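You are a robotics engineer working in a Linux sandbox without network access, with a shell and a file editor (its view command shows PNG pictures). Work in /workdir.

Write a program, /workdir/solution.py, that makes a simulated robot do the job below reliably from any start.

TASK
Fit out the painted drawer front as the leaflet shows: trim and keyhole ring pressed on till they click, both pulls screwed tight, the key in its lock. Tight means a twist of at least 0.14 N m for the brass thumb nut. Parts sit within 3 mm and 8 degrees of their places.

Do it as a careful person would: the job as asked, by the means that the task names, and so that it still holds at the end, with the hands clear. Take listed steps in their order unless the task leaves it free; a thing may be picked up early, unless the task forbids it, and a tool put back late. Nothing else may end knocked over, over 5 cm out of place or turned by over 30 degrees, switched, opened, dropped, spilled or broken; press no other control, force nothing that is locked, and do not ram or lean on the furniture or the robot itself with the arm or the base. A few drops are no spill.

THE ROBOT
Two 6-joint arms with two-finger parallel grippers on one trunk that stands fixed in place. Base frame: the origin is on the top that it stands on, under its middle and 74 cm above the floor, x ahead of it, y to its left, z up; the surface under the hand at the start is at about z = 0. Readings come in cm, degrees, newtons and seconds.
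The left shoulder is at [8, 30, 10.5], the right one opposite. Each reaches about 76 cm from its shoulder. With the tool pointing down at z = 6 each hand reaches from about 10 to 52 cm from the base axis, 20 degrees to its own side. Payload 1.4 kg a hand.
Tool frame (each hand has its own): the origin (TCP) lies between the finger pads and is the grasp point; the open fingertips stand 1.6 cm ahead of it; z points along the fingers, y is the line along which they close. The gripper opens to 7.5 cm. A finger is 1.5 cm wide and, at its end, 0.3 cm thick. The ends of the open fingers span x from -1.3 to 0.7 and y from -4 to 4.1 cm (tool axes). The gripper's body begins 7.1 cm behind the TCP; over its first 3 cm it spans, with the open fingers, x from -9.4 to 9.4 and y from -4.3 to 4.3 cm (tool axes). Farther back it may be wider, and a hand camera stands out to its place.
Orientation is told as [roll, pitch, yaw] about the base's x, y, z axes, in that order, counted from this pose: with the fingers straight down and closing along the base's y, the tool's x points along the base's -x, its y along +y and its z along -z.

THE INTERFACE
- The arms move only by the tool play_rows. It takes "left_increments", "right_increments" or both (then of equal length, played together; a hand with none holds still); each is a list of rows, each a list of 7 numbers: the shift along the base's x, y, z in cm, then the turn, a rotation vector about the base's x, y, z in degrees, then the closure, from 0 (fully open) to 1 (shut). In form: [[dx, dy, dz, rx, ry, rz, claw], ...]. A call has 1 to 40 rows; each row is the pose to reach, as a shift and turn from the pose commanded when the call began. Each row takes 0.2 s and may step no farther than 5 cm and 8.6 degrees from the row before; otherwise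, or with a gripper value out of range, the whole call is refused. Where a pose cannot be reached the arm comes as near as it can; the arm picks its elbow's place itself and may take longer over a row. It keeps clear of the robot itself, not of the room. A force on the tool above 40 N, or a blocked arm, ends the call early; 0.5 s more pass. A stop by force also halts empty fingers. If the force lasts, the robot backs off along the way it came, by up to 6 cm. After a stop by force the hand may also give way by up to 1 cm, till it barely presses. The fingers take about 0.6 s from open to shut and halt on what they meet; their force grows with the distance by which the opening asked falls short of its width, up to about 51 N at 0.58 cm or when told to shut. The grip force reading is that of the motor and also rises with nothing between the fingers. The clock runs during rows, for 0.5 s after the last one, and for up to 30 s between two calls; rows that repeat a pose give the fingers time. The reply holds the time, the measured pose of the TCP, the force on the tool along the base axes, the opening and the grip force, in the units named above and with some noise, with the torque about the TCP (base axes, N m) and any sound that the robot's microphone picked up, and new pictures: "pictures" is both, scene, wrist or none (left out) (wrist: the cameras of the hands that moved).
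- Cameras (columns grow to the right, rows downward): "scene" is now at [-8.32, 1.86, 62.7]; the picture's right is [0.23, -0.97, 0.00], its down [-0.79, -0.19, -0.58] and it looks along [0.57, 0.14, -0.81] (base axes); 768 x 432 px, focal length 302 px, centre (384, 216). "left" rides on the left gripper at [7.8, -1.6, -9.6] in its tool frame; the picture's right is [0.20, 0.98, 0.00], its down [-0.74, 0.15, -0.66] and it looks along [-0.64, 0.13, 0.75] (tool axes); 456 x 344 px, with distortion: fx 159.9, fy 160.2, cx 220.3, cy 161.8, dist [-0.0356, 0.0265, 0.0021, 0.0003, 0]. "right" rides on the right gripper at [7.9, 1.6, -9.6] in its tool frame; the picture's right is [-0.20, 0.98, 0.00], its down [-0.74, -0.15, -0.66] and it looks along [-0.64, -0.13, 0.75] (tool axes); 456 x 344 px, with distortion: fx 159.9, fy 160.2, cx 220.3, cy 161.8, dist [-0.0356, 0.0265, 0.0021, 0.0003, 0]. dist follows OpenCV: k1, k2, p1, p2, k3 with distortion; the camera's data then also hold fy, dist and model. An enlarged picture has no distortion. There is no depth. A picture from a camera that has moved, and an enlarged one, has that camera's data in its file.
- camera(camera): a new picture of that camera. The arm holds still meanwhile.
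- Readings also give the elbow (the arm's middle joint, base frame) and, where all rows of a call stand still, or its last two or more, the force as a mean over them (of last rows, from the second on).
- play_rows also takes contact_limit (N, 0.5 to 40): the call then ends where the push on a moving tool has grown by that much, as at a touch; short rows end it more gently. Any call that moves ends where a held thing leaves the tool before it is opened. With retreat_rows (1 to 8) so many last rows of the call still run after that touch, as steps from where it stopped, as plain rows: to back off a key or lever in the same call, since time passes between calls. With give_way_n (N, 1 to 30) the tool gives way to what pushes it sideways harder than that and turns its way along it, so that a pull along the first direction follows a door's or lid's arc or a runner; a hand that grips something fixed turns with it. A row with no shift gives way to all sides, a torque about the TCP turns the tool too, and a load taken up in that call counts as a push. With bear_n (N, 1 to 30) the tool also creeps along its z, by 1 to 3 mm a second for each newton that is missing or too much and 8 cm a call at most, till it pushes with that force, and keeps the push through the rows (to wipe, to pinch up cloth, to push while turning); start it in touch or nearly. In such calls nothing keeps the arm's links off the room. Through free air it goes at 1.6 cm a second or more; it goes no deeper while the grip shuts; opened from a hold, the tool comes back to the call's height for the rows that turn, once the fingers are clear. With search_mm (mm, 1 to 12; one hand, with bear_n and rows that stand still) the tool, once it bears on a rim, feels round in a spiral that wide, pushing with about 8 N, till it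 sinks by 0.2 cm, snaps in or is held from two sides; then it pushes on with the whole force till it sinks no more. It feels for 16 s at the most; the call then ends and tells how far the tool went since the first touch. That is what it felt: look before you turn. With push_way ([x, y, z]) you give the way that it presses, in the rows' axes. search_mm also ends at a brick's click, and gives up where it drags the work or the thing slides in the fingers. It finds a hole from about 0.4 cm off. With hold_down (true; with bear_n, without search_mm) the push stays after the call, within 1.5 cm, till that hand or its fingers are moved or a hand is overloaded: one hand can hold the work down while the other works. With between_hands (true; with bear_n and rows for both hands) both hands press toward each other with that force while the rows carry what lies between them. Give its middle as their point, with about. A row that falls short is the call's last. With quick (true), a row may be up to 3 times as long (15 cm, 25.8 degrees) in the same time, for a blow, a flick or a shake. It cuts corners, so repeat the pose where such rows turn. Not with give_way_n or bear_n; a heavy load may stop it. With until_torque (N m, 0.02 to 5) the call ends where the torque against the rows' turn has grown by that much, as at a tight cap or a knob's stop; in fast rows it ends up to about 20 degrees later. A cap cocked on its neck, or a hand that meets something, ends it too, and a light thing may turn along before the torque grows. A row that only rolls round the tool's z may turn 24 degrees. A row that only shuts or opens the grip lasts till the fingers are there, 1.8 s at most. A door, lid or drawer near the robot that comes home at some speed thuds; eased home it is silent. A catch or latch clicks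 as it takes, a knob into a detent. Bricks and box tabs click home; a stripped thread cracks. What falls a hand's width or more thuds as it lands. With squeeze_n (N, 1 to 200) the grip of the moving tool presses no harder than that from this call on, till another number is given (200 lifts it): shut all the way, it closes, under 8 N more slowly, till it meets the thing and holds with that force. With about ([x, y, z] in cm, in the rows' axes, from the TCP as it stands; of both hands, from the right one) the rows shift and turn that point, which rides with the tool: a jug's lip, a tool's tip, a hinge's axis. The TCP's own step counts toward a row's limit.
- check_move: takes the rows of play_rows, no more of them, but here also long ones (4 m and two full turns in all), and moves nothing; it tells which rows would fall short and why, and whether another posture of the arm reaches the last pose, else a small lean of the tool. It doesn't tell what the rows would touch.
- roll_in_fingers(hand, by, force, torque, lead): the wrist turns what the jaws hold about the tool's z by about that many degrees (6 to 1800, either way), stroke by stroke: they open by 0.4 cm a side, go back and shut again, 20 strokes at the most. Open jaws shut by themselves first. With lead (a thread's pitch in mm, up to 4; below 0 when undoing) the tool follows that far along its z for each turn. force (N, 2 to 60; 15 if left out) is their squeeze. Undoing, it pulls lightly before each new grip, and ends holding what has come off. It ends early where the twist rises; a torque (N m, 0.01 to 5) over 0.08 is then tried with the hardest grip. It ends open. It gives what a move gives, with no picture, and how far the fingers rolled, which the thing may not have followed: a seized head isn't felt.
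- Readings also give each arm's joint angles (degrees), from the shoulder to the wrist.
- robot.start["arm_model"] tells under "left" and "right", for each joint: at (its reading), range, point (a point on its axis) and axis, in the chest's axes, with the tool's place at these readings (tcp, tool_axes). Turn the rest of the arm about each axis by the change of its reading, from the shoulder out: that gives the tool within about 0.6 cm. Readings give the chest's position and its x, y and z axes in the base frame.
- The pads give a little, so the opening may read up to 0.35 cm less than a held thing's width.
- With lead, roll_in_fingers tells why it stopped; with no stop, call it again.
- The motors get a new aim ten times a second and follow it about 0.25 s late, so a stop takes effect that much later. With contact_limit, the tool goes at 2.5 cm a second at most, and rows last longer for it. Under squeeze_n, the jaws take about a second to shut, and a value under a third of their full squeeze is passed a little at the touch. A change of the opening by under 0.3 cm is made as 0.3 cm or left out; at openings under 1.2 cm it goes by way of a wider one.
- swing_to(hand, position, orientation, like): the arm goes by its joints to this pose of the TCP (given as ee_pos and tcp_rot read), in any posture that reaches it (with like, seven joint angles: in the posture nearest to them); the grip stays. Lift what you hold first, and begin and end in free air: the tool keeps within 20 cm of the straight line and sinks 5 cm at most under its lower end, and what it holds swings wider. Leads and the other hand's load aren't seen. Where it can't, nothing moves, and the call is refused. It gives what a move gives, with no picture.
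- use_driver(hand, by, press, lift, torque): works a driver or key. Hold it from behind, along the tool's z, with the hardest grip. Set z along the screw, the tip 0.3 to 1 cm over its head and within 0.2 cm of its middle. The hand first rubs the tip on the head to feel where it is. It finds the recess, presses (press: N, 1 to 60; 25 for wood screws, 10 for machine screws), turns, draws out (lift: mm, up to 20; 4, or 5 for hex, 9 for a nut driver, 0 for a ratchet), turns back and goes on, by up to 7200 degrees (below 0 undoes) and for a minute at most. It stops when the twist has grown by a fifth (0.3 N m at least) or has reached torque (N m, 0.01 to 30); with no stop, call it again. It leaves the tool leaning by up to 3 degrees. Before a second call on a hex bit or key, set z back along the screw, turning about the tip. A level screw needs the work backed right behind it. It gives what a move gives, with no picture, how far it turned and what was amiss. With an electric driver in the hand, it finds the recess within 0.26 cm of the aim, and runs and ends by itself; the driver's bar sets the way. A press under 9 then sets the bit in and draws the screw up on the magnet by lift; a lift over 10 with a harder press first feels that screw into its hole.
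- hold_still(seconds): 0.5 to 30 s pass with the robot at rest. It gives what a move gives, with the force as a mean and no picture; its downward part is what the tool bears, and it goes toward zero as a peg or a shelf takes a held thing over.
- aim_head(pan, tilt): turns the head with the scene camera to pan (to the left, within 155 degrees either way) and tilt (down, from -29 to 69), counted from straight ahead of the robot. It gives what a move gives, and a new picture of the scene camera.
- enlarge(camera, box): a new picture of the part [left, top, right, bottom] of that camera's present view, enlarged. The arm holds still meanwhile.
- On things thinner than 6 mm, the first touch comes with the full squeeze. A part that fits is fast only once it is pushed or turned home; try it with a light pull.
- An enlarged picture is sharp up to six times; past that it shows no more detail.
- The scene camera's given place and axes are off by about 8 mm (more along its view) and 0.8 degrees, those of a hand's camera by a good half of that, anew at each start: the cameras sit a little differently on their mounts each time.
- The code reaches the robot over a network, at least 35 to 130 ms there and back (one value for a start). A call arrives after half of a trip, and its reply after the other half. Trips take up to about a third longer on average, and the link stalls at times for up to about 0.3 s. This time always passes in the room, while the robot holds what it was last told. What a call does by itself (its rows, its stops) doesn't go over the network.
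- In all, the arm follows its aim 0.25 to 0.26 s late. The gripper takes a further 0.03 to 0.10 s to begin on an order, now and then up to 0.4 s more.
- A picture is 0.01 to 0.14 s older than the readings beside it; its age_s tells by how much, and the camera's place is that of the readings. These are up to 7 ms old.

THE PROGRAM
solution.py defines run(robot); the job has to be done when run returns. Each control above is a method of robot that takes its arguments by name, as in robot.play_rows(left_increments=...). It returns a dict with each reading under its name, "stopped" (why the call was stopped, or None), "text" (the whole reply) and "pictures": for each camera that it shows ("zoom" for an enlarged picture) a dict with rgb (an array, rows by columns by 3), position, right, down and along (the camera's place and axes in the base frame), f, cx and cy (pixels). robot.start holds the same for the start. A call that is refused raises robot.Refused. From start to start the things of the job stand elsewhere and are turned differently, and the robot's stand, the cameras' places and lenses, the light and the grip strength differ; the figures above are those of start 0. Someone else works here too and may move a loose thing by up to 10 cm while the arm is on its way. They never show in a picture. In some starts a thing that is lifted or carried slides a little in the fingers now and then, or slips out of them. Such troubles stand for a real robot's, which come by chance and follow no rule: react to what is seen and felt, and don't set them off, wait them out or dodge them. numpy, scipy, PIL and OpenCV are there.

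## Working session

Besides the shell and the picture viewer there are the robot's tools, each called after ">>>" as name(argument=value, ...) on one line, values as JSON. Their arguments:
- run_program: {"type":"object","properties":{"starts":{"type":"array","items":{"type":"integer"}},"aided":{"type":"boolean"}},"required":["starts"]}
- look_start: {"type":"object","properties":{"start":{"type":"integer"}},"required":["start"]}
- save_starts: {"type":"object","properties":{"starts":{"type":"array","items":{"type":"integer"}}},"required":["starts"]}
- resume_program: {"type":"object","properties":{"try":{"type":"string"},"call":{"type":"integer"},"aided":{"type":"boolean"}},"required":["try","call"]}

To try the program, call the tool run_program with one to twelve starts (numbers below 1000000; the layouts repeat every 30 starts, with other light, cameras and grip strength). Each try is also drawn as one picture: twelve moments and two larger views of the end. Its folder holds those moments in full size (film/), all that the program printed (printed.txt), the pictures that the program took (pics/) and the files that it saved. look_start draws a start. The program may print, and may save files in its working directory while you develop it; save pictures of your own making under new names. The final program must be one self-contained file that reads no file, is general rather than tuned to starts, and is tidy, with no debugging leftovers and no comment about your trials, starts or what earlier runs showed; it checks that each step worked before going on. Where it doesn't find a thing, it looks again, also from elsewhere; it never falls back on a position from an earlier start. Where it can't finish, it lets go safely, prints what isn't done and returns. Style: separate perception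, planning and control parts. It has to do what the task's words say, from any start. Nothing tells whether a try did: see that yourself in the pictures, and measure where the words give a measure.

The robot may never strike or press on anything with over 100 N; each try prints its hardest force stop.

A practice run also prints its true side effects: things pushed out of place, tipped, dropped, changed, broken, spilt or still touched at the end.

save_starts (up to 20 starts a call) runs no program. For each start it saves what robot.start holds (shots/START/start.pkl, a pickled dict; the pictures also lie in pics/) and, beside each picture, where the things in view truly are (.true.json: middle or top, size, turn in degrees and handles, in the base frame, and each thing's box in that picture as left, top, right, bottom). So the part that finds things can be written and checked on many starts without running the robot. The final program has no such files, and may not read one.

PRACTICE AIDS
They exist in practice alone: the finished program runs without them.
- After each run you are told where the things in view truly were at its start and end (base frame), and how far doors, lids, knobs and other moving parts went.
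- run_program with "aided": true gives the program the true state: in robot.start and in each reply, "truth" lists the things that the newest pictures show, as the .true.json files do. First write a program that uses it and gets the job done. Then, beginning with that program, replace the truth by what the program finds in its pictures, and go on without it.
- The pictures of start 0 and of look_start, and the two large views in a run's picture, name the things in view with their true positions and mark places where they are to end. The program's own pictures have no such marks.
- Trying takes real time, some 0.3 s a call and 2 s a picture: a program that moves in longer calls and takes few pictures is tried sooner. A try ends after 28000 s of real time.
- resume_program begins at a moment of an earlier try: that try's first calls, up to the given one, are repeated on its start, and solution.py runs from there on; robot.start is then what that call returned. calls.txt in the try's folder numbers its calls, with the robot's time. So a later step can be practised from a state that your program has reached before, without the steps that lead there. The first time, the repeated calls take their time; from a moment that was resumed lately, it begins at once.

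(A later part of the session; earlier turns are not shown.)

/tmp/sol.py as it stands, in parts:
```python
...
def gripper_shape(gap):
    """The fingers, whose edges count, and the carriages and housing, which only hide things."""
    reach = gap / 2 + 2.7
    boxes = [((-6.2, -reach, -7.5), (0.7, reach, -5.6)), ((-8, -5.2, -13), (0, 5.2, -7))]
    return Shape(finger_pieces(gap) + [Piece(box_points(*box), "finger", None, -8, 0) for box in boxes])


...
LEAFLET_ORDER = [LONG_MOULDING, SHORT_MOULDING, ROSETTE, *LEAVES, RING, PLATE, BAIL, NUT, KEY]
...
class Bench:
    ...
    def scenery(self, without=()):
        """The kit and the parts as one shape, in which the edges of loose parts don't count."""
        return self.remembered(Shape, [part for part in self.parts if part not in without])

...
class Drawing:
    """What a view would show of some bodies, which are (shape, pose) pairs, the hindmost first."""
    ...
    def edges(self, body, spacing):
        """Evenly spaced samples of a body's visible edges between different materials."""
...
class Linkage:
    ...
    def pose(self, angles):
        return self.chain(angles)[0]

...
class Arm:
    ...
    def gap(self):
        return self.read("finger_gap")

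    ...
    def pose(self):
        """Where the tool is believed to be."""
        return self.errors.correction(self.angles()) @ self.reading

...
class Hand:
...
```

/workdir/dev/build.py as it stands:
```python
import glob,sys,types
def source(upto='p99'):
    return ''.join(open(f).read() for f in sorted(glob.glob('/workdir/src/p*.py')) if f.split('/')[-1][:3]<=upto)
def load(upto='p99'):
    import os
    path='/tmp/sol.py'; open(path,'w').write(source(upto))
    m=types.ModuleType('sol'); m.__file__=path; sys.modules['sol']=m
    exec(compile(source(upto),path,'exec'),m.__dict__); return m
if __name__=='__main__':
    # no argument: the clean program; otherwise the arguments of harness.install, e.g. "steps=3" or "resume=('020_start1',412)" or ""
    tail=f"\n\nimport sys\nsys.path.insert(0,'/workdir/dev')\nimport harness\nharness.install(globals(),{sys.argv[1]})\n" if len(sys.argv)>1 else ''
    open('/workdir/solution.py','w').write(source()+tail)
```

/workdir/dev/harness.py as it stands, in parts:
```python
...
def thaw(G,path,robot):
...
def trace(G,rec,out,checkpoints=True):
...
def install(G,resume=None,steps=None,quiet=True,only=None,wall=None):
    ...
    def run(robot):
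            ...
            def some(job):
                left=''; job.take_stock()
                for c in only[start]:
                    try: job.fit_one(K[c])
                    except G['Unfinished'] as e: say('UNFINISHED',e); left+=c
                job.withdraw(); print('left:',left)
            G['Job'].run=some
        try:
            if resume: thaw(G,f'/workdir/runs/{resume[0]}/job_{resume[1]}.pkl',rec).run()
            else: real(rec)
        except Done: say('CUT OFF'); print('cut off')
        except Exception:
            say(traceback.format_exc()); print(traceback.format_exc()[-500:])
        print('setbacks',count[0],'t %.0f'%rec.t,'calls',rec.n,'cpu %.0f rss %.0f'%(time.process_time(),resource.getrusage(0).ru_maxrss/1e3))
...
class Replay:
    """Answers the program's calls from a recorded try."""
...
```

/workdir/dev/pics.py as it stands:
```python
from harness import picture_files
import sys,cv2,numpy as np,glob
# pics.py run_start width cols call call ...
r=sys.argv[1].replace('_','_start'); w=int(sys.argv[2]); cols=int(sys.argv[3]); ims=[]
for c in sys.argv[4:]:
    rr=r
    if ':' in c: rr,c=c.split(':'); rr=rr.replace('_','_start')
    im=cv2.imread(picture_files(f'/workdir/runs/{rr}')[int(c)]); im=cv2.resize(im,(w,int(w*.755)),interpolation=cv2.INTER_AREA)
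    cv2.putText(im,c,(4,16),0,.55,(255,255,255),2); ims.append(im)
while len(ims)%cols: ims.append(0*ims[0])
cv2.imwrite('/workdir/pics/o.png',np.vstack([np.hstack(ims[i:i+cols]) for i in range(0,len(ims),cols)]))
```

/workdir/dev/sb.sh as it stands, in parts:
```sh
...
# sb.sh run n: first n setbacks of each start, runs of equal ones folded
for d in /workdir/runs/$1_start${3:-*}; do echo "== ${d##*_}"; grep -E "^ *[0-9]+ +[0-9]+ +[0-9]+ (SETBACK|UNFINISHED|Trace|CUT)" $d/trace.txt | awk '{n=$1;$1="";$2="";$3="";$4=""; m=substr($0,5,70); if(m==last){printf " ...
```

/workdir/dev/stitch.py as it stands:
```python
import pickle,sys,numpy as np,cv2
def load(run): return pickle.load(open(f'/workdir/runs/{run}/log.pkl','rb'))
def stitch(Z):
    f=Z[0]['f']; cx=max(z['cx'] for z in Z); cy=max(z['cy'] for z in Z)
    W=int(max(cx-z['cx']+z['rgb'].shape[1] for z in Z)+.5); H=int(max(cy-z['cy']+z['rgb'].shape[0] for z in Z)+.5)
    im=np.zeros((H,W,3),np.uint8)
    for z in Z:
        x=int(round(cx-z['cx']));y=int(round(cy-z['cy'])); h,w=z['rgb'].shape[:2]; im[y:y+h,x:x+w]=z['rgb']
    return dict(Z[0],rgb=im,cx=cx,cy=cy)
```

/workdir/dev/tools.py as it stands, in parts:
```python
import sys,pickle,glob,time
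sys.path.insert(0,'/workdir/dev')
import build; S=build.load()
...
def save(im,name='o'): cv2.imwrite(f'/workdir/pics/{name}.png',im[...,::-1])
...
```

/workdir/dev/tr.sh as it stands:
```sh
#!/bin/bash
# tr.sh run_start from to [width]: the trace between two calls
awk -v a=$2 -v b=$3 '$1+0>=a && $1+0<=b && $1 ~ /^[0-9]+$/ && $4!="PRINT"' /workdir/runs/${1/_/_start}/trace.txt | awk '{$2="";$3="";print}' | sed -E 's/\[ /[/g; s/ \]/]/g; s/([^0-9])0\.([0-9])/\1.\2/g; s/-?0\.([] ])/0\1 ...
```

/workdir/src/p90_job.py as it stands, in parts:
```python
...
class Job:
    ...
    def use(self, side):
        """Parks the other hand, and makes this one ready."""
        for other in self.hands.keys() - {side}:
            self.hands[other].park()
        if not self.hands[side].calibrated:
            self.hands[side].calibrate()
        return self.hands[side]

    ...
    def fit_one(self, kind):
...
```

```bash
cd /workdir; dev/tr.sh 020_17 1150 1224 190 | grep -A30 "= key" | cut -c1-190; python3 dev/pics.py 020_17 420 3 1225 1228 1279 020_14:1174 020_14:1178 020_14:1204
```

```text
1186 ===== key cpu 118 rss 284
1186 plan key [20.3 -38.5 -2.] y0 t0 q.72 right cost 10.9 take [20.3 -39.18 3.4] y90 l38 -> seat [.4 0 -1.2] y0 t0 [.4 -.68 4.2] y90 l38 .9s
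1187 travel left [-4.07 27.43 17.67] y48 l25 miss [-.1 -.26 .09] 5s
1188 travel right [20.32 -39.34 7.8] y89 l36 miss [-.14 -.07 -.1] 5s
1190 measure loc[.35 -.62 -.42 -.46 -.29 -.29] m.75 -> key [20.31 -38.27 -1.99] y-1 t2 q.65 d [.01 .23 .01 2.32 .42 -.76]
1190 survey:
1190 plan key [20.31 -38.27 -1.99] y-1 t2 q.65 right cost 9.4 take [20.34 -39.17 3.38] y89 l40 -> seat [.4 0 -1.2] y0 t0 [.4 -.68 4.2] y90 l38 .9s
1193 measure loc[.11 -.27 -.23 -.37 -.07 -.13] m.70 -> key [20.31 -38.24 -1.95] y-2 t3 q.52 d [0 .03 .04 1.08 .2 -1.03]
1197 set_gap .00 [20.48 -39.19 3.46] y89 l40 F[-.3 -.4 .3] M[-.03 -.02 .03] gap.43 g58.4 s[-.01 0 -.01]
1200 watch loc[.14 -.08 -.28 .38 -.1 .19] m.66 dH [.05 -.11 -.09 -.77 -.38 -.07] m.46/.51
1201 travel right [-.36 -.97 8.33] y89 l37 miss [.01 -.15 -.31] 6s
1203 watch loc[.34 -.14 -.08 .26 -.02 .13] m.68 dH [0 0 0 0 0 0] m.31/.43 err [-.71 -.56 3.89 -1.46 1.47 .52]
1206 watch loc[.09 -.04 0 .21 .12 .06] m.69 dH [0 0 0 0 0 0] m.29/.41 err [-.15 .2 3.72 1.49 -.3 -.1]
1209 watch loc[-.02 .03 .07 .15 -.06 .04] m.70 dH [0 0 0 0 0 0] m.27/.45 err [.09 .67 3.65 2.17 -.76 .05]
1212 watch loc[-.06 .04 .03 .13 .03 .1] m.69 dH [0 0 0 0 0 0] m.24/.46 err [.23 .96 3.6 2.3 -1.03 .43]
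1215 watch loc[-.03 .03 .06 .16 0 .04] m.69 dH [0 0 0 0 0 0] m.25/.47 err [.28 1.08 3.57 2.56 -1.09 .46]
1218 watch loc[-.02 .05 .05 .16 -.06 .02] m.71 dH [0 0 0 0 0 0] m.26/.43 err [.32 1.19 3.54 2.89 -1.25 .37]
1221 watch loc[0 .03 .04 .12 -.12 .05] m.70 dH [0 0 0 0 0 0] m.20/.30 err [.08 -.06 1.71 -.67 .16 -.2]
1222 sink [.21 -.06 1.66 -.53 .05 -.28] F[.4 1.6 10] M[.01 -.01 -.01] gap.39 g57.8 s[-.02 0 -.29]
1223 wriggle [.01 .02 -.05 .62 -.13 -.13] F[-.9 -.6 8.4] M[-.02 .03 -.02] gap.39 g58.3 s[-.06 -.03 -.85]
```

View /workdir/pics/o.png

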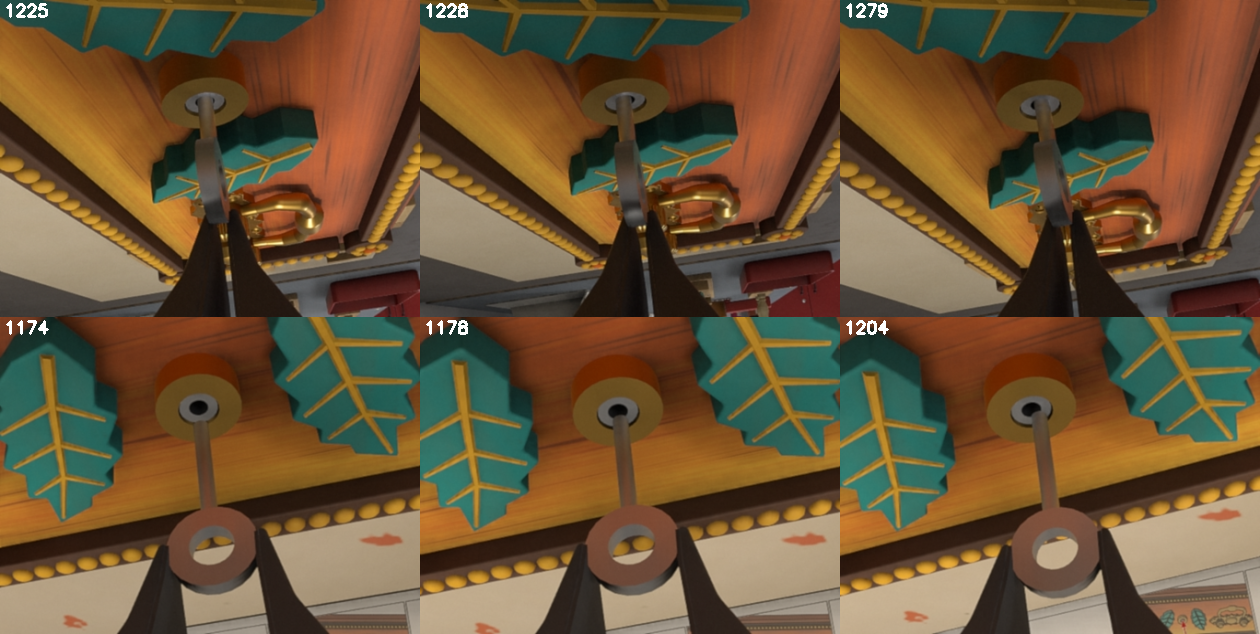

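```bash
cd /workdir; sed -n 17,27p dev/tools.py; sed -n 45,52p dev/tools.py; cp -r src src_020; cat > dev/replay.py <<'EOF'
"""replay(run_start, until): replays from the last checkpoint; returns job and the list of looks."""
import sys,os; sys.path.insert(0,'/workdir/dev')
from hd import *
import harness, sol
G=vars(sol); LOOKS_=[]; CUR={}
_look=sol.Hand.look
def look(s,points=None):
    v=_look(s,points); LOOKS_.append(dict(n=CUR['r'].n,views=v,hand=s,tool=s.arm.pose(),gap=s.arm.gap(),scenery=s.bench.scenery(),held=s.held,grip=s.grip,first=s.first_grip,parts=[(p.kind,p.pose.copy(),p.seat is not None) for p in s.bench.parts])); return v
sol.Hand.look=look
_watch=sol.Hand.watch
def watch(s,goal=None):
    _watch(s,goal); LOOKS_[-1].update(grip=s.grip,goal=goal)
sol.Hand.watch=watch
def replay(name,until,first=None,say=False):
    folder='/workdir/runs/'+name.replace('_','_start'); LOOKS_.clear()
    n=max(int(f.split('job_')[1][:-4]) for f in glob.glob(folder+'/job_*.pkl') if int(f.split('job_')[1][:-4])<=(first or until))
    r=CUR['r']=harness.Replay(folder,n,until); job=harness.thaw(G,f'{folder}/job_{n}.pkl',r)
    line=[l for l in open(folder+'/trace.txt') if l.split()[:1]==[str(n)] and '=====' in l][-1]
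    kind=next(k for k in LEAFLET_ORDER if '= '+k.name in line)
    sol.print=lambda *a: None
    try: job.fit_one(kind)
    except (harness.Done,Unfinished): pass
    return job,{l['n']:l for l in LOOKS_}
def draw(l,which=-1,scale=1,loose=False,extra=(),size=None):
    v=l['views'][which]; k=scale; im=cv2.resize(v.rgb,None,fx=k,fy=k,interpolation=cv2.INTER_CUBIC)
    B=[(l['scenery'],np.eye(4))]+([(l['held'].kind.shape,l['tool']@l['grip'])] if l['held'] else [])+list(extra)+[(gripper_shape(l['gap']),l['tool'])]
    d=Drawing(v,B)
    for i,c in zip(range(len(B)),[(0,255,255)]+[(0,255,0)]*(len(B)-2)+[(255,0,255)]):
        e=d.edges(i,4./k*1.5)
        if e is not None:
            for p in e.pixels*k: im[int(p[1]),int(p[0])]=c
    cv2.putText(im,str(l['n']),(4,16),0,.55,(255,255,255),2)
    return im if size is None else cv2.resize(im,size,interpolation=cv2.INTER_AREA)
def sheet(ims,cols):
    while len(ims)%cols: ims.append(0*ims[0])
    save(np.vstack([np.hstack(ims[i:i+cols]) for i in range(0,len(ims),cols)]))
EOF
cat > dev/t.py <<'EOF'
from replay import *
j,L=replay('020_14',1180); ims=[draw(L[n],scale=1.5) for n in (1174,1178)]
j,L=replay('020_17',1226); print(L.keys()); ims+=[draw(L[n],scale=1.5) for n in (1200,1206)]
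sheet(ims,2)
EOF
cd dev; python3 t.py
```

```text
def overlay(view,bodies,which=None,scale=2,edges=None):
    im=cv2.resize(view.rgb,None,fx=scale,fy=scale,interpolation=cv2.INTER_CUBIC)
    d=Drawing(view,bodies)
    for b in (range(len(bodies)) if which is None else which):
        e=d.edges(b,2.0)
        if e is None: continue
        e.search(2.5)
        for u,t,o in zip(e.pixels,e.trust()/e.weights,e.offsets):
            c=(0,255,0) if t>.3 and abs(o)<1.2 else (255,0,255)
            x,y=(u*scale).astype(int); im[y,x]=c
    return im
def dots(v,bodies,which,col=(0,255,0),sp=4.):
    im=v.rgb.copy(); d=Drawing(v,bodies)
    for b in which:
        e=d.edges(b,sp)
        if e is not None:
            for u in e.pixels.astype(int): im[u[1],u[0]]=col
    return im
dict_keys([1190, 1193, 1200, 1203, 1206, 1209, 1212, 1215, 1218, 1221, 1225])
```

View /workdir/pics/o.png

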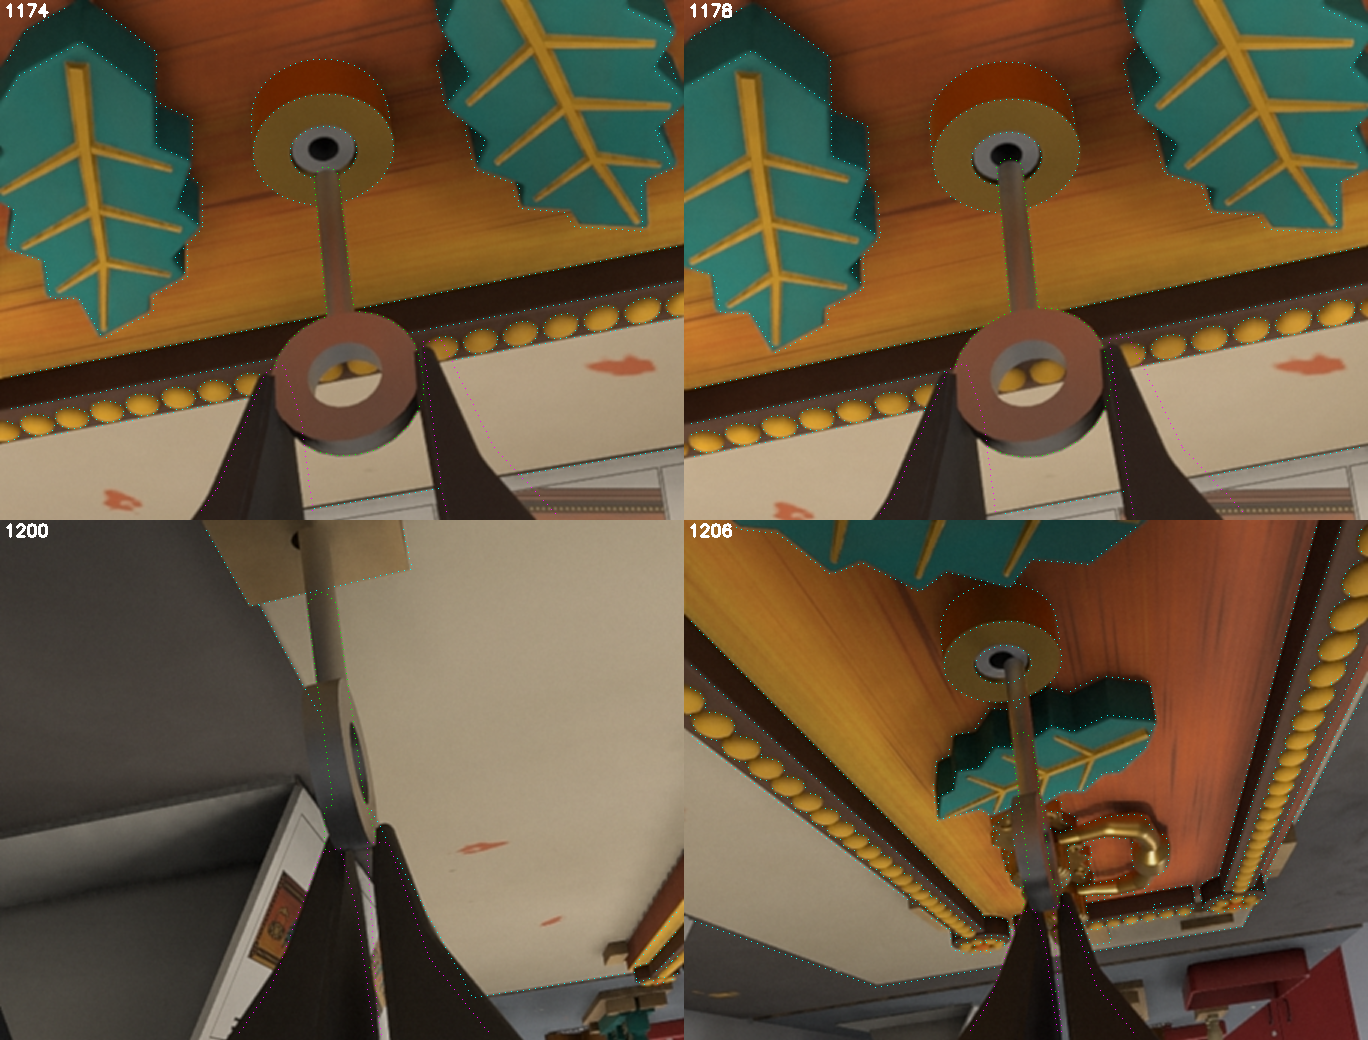

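```bash
cd /workdir; grep -h "calibrate" runs/020_start*/trace.txt | awk '{$2="";$3="";printf "%s;", $0} END {print ""}' | sed 's/  */ /g; s/calibrate//g'; dev/tr.sh 020_0 925 966 170
```

```text
9  left [ 7.73 -1.67 -9.64] m0.96;171  right [ 7.68 1.71 -9.61] m0.93;11  left [ 8.11 -1.51 -9.7 ] m0.94;153  right [ 7.86 1.56 -9.65] m0.93;9  left [ 7.58 -1.55 -9.87] m0.84;145  right [ 7.7 1.64 -9.63] m0.96;11  left [ 8.03 -1.44 -9.67] m0.97;129  right [ 8.06 1.82 -8.58] m0.84;11  left [ 7.64 -1.74 -9.68] m0.95;126  right [ 7.9 1.56 -9.64] m0.96;9  left [ 8.12 -1.73 -9.38] m0.96;134  right [ 8.16 1.46 -9.62] m0.89;11  left [ 7.73 -1.71 -9.71] m0.83;39  right [ 7.63 1.69 -9.67] m0.97;9  left [ 8.31 -1.18 -9.61] m0.96;155  right [ 7.97 1.41 -9.77] m0.92;11  left [ 8. -1.7 -9.6] m0.97;169  right [ 7.51 1.89 -9.45] m0.97;11  left [ 7.76 -1.57 -9.66] m0.00;14  left [ 7.57 -1.68 -9.79] m0.96;42  right [ 7.81 1.68 -9.65] m0.94;
925 watch loc[-.01 .03 0 .03 .04 .06] m.72 dH [0 .01 -.02 -.02 -.09 -.02] m.77/.77 err [.02 .1 1.02 .05 -.22 .34]
928 watch loc[0 .01 .01 .02 .02 .03] m.74 dH [-.01 .01 -.01 .29 .19 -.01] m.78/.77 err [-.05 0 .92 .05 .18 .3]
929 sink [-.11 0 .51 -.16 -.03 .2] F[.5 1.3 4.4] M[-.12 .19 0] gap2.07 g50.8 s[-.08 .03 -.41]
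930 follow 126 [-.25 -.23 -.19 -3.13 -3.46 125.91] F[2.1 1.8 .9] M[-.07 .22 .03] gap2.1 g50.9 s[-.58 -.42 -.19]
933 caught True [0 .02 .04] span 234
934 set_gap 3.00 [1.59 -16.8 3.8] y-85 l2 F[.3 .1 .3] M[0 0 -.01] gap2.97 g.1 s[.01 .01 .02]
935 set_gap 3.40 [1.55 -16.9 3.71] y-85 l2 F[-.1 -.3 .1] M[.02 0 -.01] gap3.39 g.2 s[.05 .11 .11]
936 roll 11 3.4 {'quick': True, 'free': True} miss [.16 .05 .03 -.39 .01 -.1] F[2.1 .8 .2] M[.05 .02 -.02] gap3.39 g.0 s[0 0 0] None
938 height .493 m.85 loc[.02 .31 0 .67 .16 -.03] m.69
939 roll 14 1.9 {'quick': True} miss [.03 -.27 .02 -.84 -.64 .68] F[1.3 1.7 .4] M[-.02 -.06 .06] gap2.07 g14.7 s[-.26 -.01 -.06] None
940 set_gap 3.40 [1.57 -16.96 3.38] y-84 l1 F[-.4 0 .1] M[-.04 -.05 .02] gap3.39 g.0 s[-.21 .03 -.08]
941 roll 11 3.4 {'quick': True, 'free': True} miss [.17 .34 .15 1.35 -1.3 -.39] F[2. 1.3 1.7] M[.01 -.03 -.09] gap3.39 g.1 s[0 0 0] None
943 height .471 m.83 loc[-.02 .42 .07 .61 .04 .26] m.70
944 roll 14 1.9 {'quick': True} miss [.02 -.49 .06 .34 -2.63 -.19] F[-1.1 1.5 .1] M[-.05 -.06 .04] gap2.07 g13.9 s[-.27 .12 -.18] None
945 set_gap 3.40 [1.66 -17.01 3.42] y-84 l3 F[2.1 -.4 1.5] M[.01 -.04 .02] gap3.36 g.0 s[-.32 -.03 -.22]
946 roll 11 3.4 {'quick': True, 'free': True} miss [-.66 1.43 .19 6.76 -.66 .31] F[-3.4 2.6 4.8] M[.17 -.07 -.14] gap3.39 g.8 s[0 0 0] None
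948 height .395 m.81 loc[-.07 .52 .1 1.16 .16 -.08] m.68
949 HEARD None 7 (right hand): the held thing left the tool; the commanded pose is now the measured one
949 SETBACK 7 (right hand): the held thing left the tool; the commanded pose is now the measured one
949 BACK OFF right F[-.5 -.4 -.2] M[.04 0 0] gap1.88 g.1 s[0 0 0]
950 set_gap 2.88 [-.21 -15.19 3.38] y97 l10 F[-1.3 0 .8] M[.04 .04 .06] gap2.86 g.0 s[.27 .34 -.1]
951 plan thumb nut [1.6 -16.7 1.5] y0 t0 q1.00 right cost 1.0 take [1.6 -16.75 3.15] y90 l0 -> seat [1.6 -16.7 1.1] y30 t0 [1.56 -16.72 2.75] y30 l0 .2s
952 travel right [1.66 -16.97 8.38] y90 l0 miss [.14 -.25 .24] 1s
954 measure loc[.02 .16 .01 .06 -.31 -.06] m.66 -> thumb nut [1.6 -16.67 1.49] y-1 t1 q.83 d [0 .03 -.01 .48 -.41 -.92]
954 plan thumb nut [1.6 -16.67 1.49] y-1 t1 q.83 right cost .3 take [1.59 -16.74 3.14] y89 l1 -> seat [1.6 -16.7 1.1] y30 t0 [1.56 -16.72 2.75] y30 l0 .1s
957 measure loc[0 -.03 .06 -.06 -.11 -.04] m.65 -> thumb nut [1.59 -16.68 1.52] y87 t1 q.82 d [-.01 0 .03 .19 .25 -1.73]
961 set_gap .00 [1.73 -16.83 3.46] y87 l1 F[.1 .4 5.9] M[-.03 .03 .01] gap2.04 g51.2 s[-.21 .04 -.11]
964 watch loc[0 0 0 0 0 0] m.31 LOST dH [-.29 0 -.09 -2.48 -.03 .08] m.32/.70
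965 travel right [1.29 -16.81 5.36] y149 l6 miss [-.57 -.2 -.39] 4s
```

```bash
cd /workdir; cat > dev/t.py <<'EOF'
from replay import *
j,L=replay('020_0',949); ims=[draw(L[n],w,scale=1) for w in (0,1) for n in (938,943,948)]
sheet(ims,3)
EOF
cd dev; python3 t.py; cd ..; grep -E "(watch|measure|height)" runs/020_start0/trace.txt | awk '$1<965' | sed -E 's/^ *([0-9]+).*\] m([0-9.]+)( LOST)?( dH| ->|$).*/\1:\2/' | awk 'NR%6==0' | tr '\n' ' '
```

```text
32:0.89 56:0.60 79:0.91 100:0.86 424:0.81 447:0.95 469:0.81 493:0.63 513:0.64 534:0.63 556:0.99 584:0.63 618:0.74 646:0.70 670:0.87 697:0.84 721:0.82 743:0.79 763:0.79 793:0.78 816:0.93 843:0.86 865:0.76 890:0.79 916:0.87 943:0.70 957:0.65 
```

View /workdir/pics/o.png

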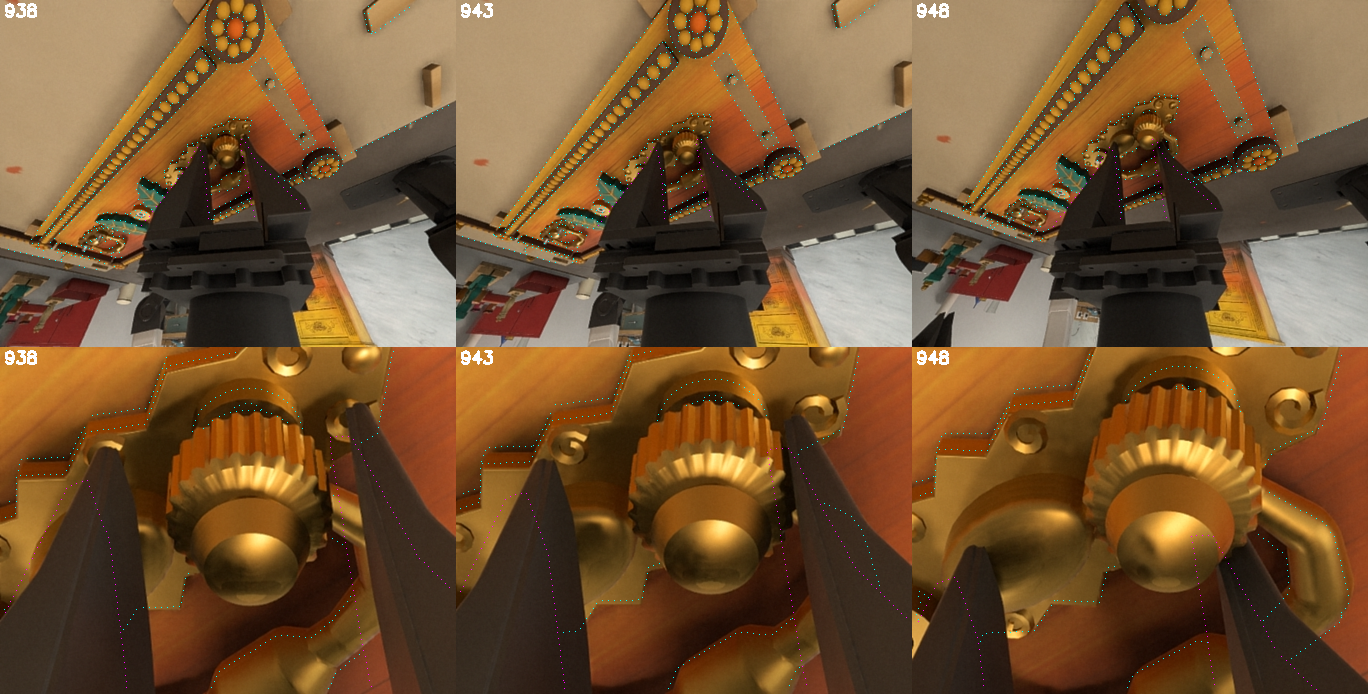

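```bash
cd /workdir; wc -l src/*.py; ls; ls dev
```

```text
    13 src/p00_head.py
    95 src/p10_geometry.py
    98 src/p20_shapes.py
   163 src/p25_kit.py
    88 src/p27_parts.py
   117 src/p28_bench.py
   304 src/p30_vision.py
   222 src/p35_finding.py
    90 src/p50_kinematics.py
    74 src/p55_errors.py
   274 src/p60_planning.py
    93 src/p65_link.py
   186 src/p70_arm.py
   367 src/p80_hand.py
   174 src/p90_job.py
  2358 total
dev
pics
runs
shots
solution.py
src
src_020
start0
__pycache__
ba.py
ba2.py
base.py
build.py
exp.py
exp2.py
harness.py
hd.py
head_test.py
m1.py
m2.py
m3.py
m4.py
m5.py
m6.py
m7.py
m8.py
m9.py
mont.py
odd_test.py
ortho.py
pics.py
plan_test.py
replay.py
sb.sh
stitch.py
sub.py
t.py
tools.py
tr.sh
```

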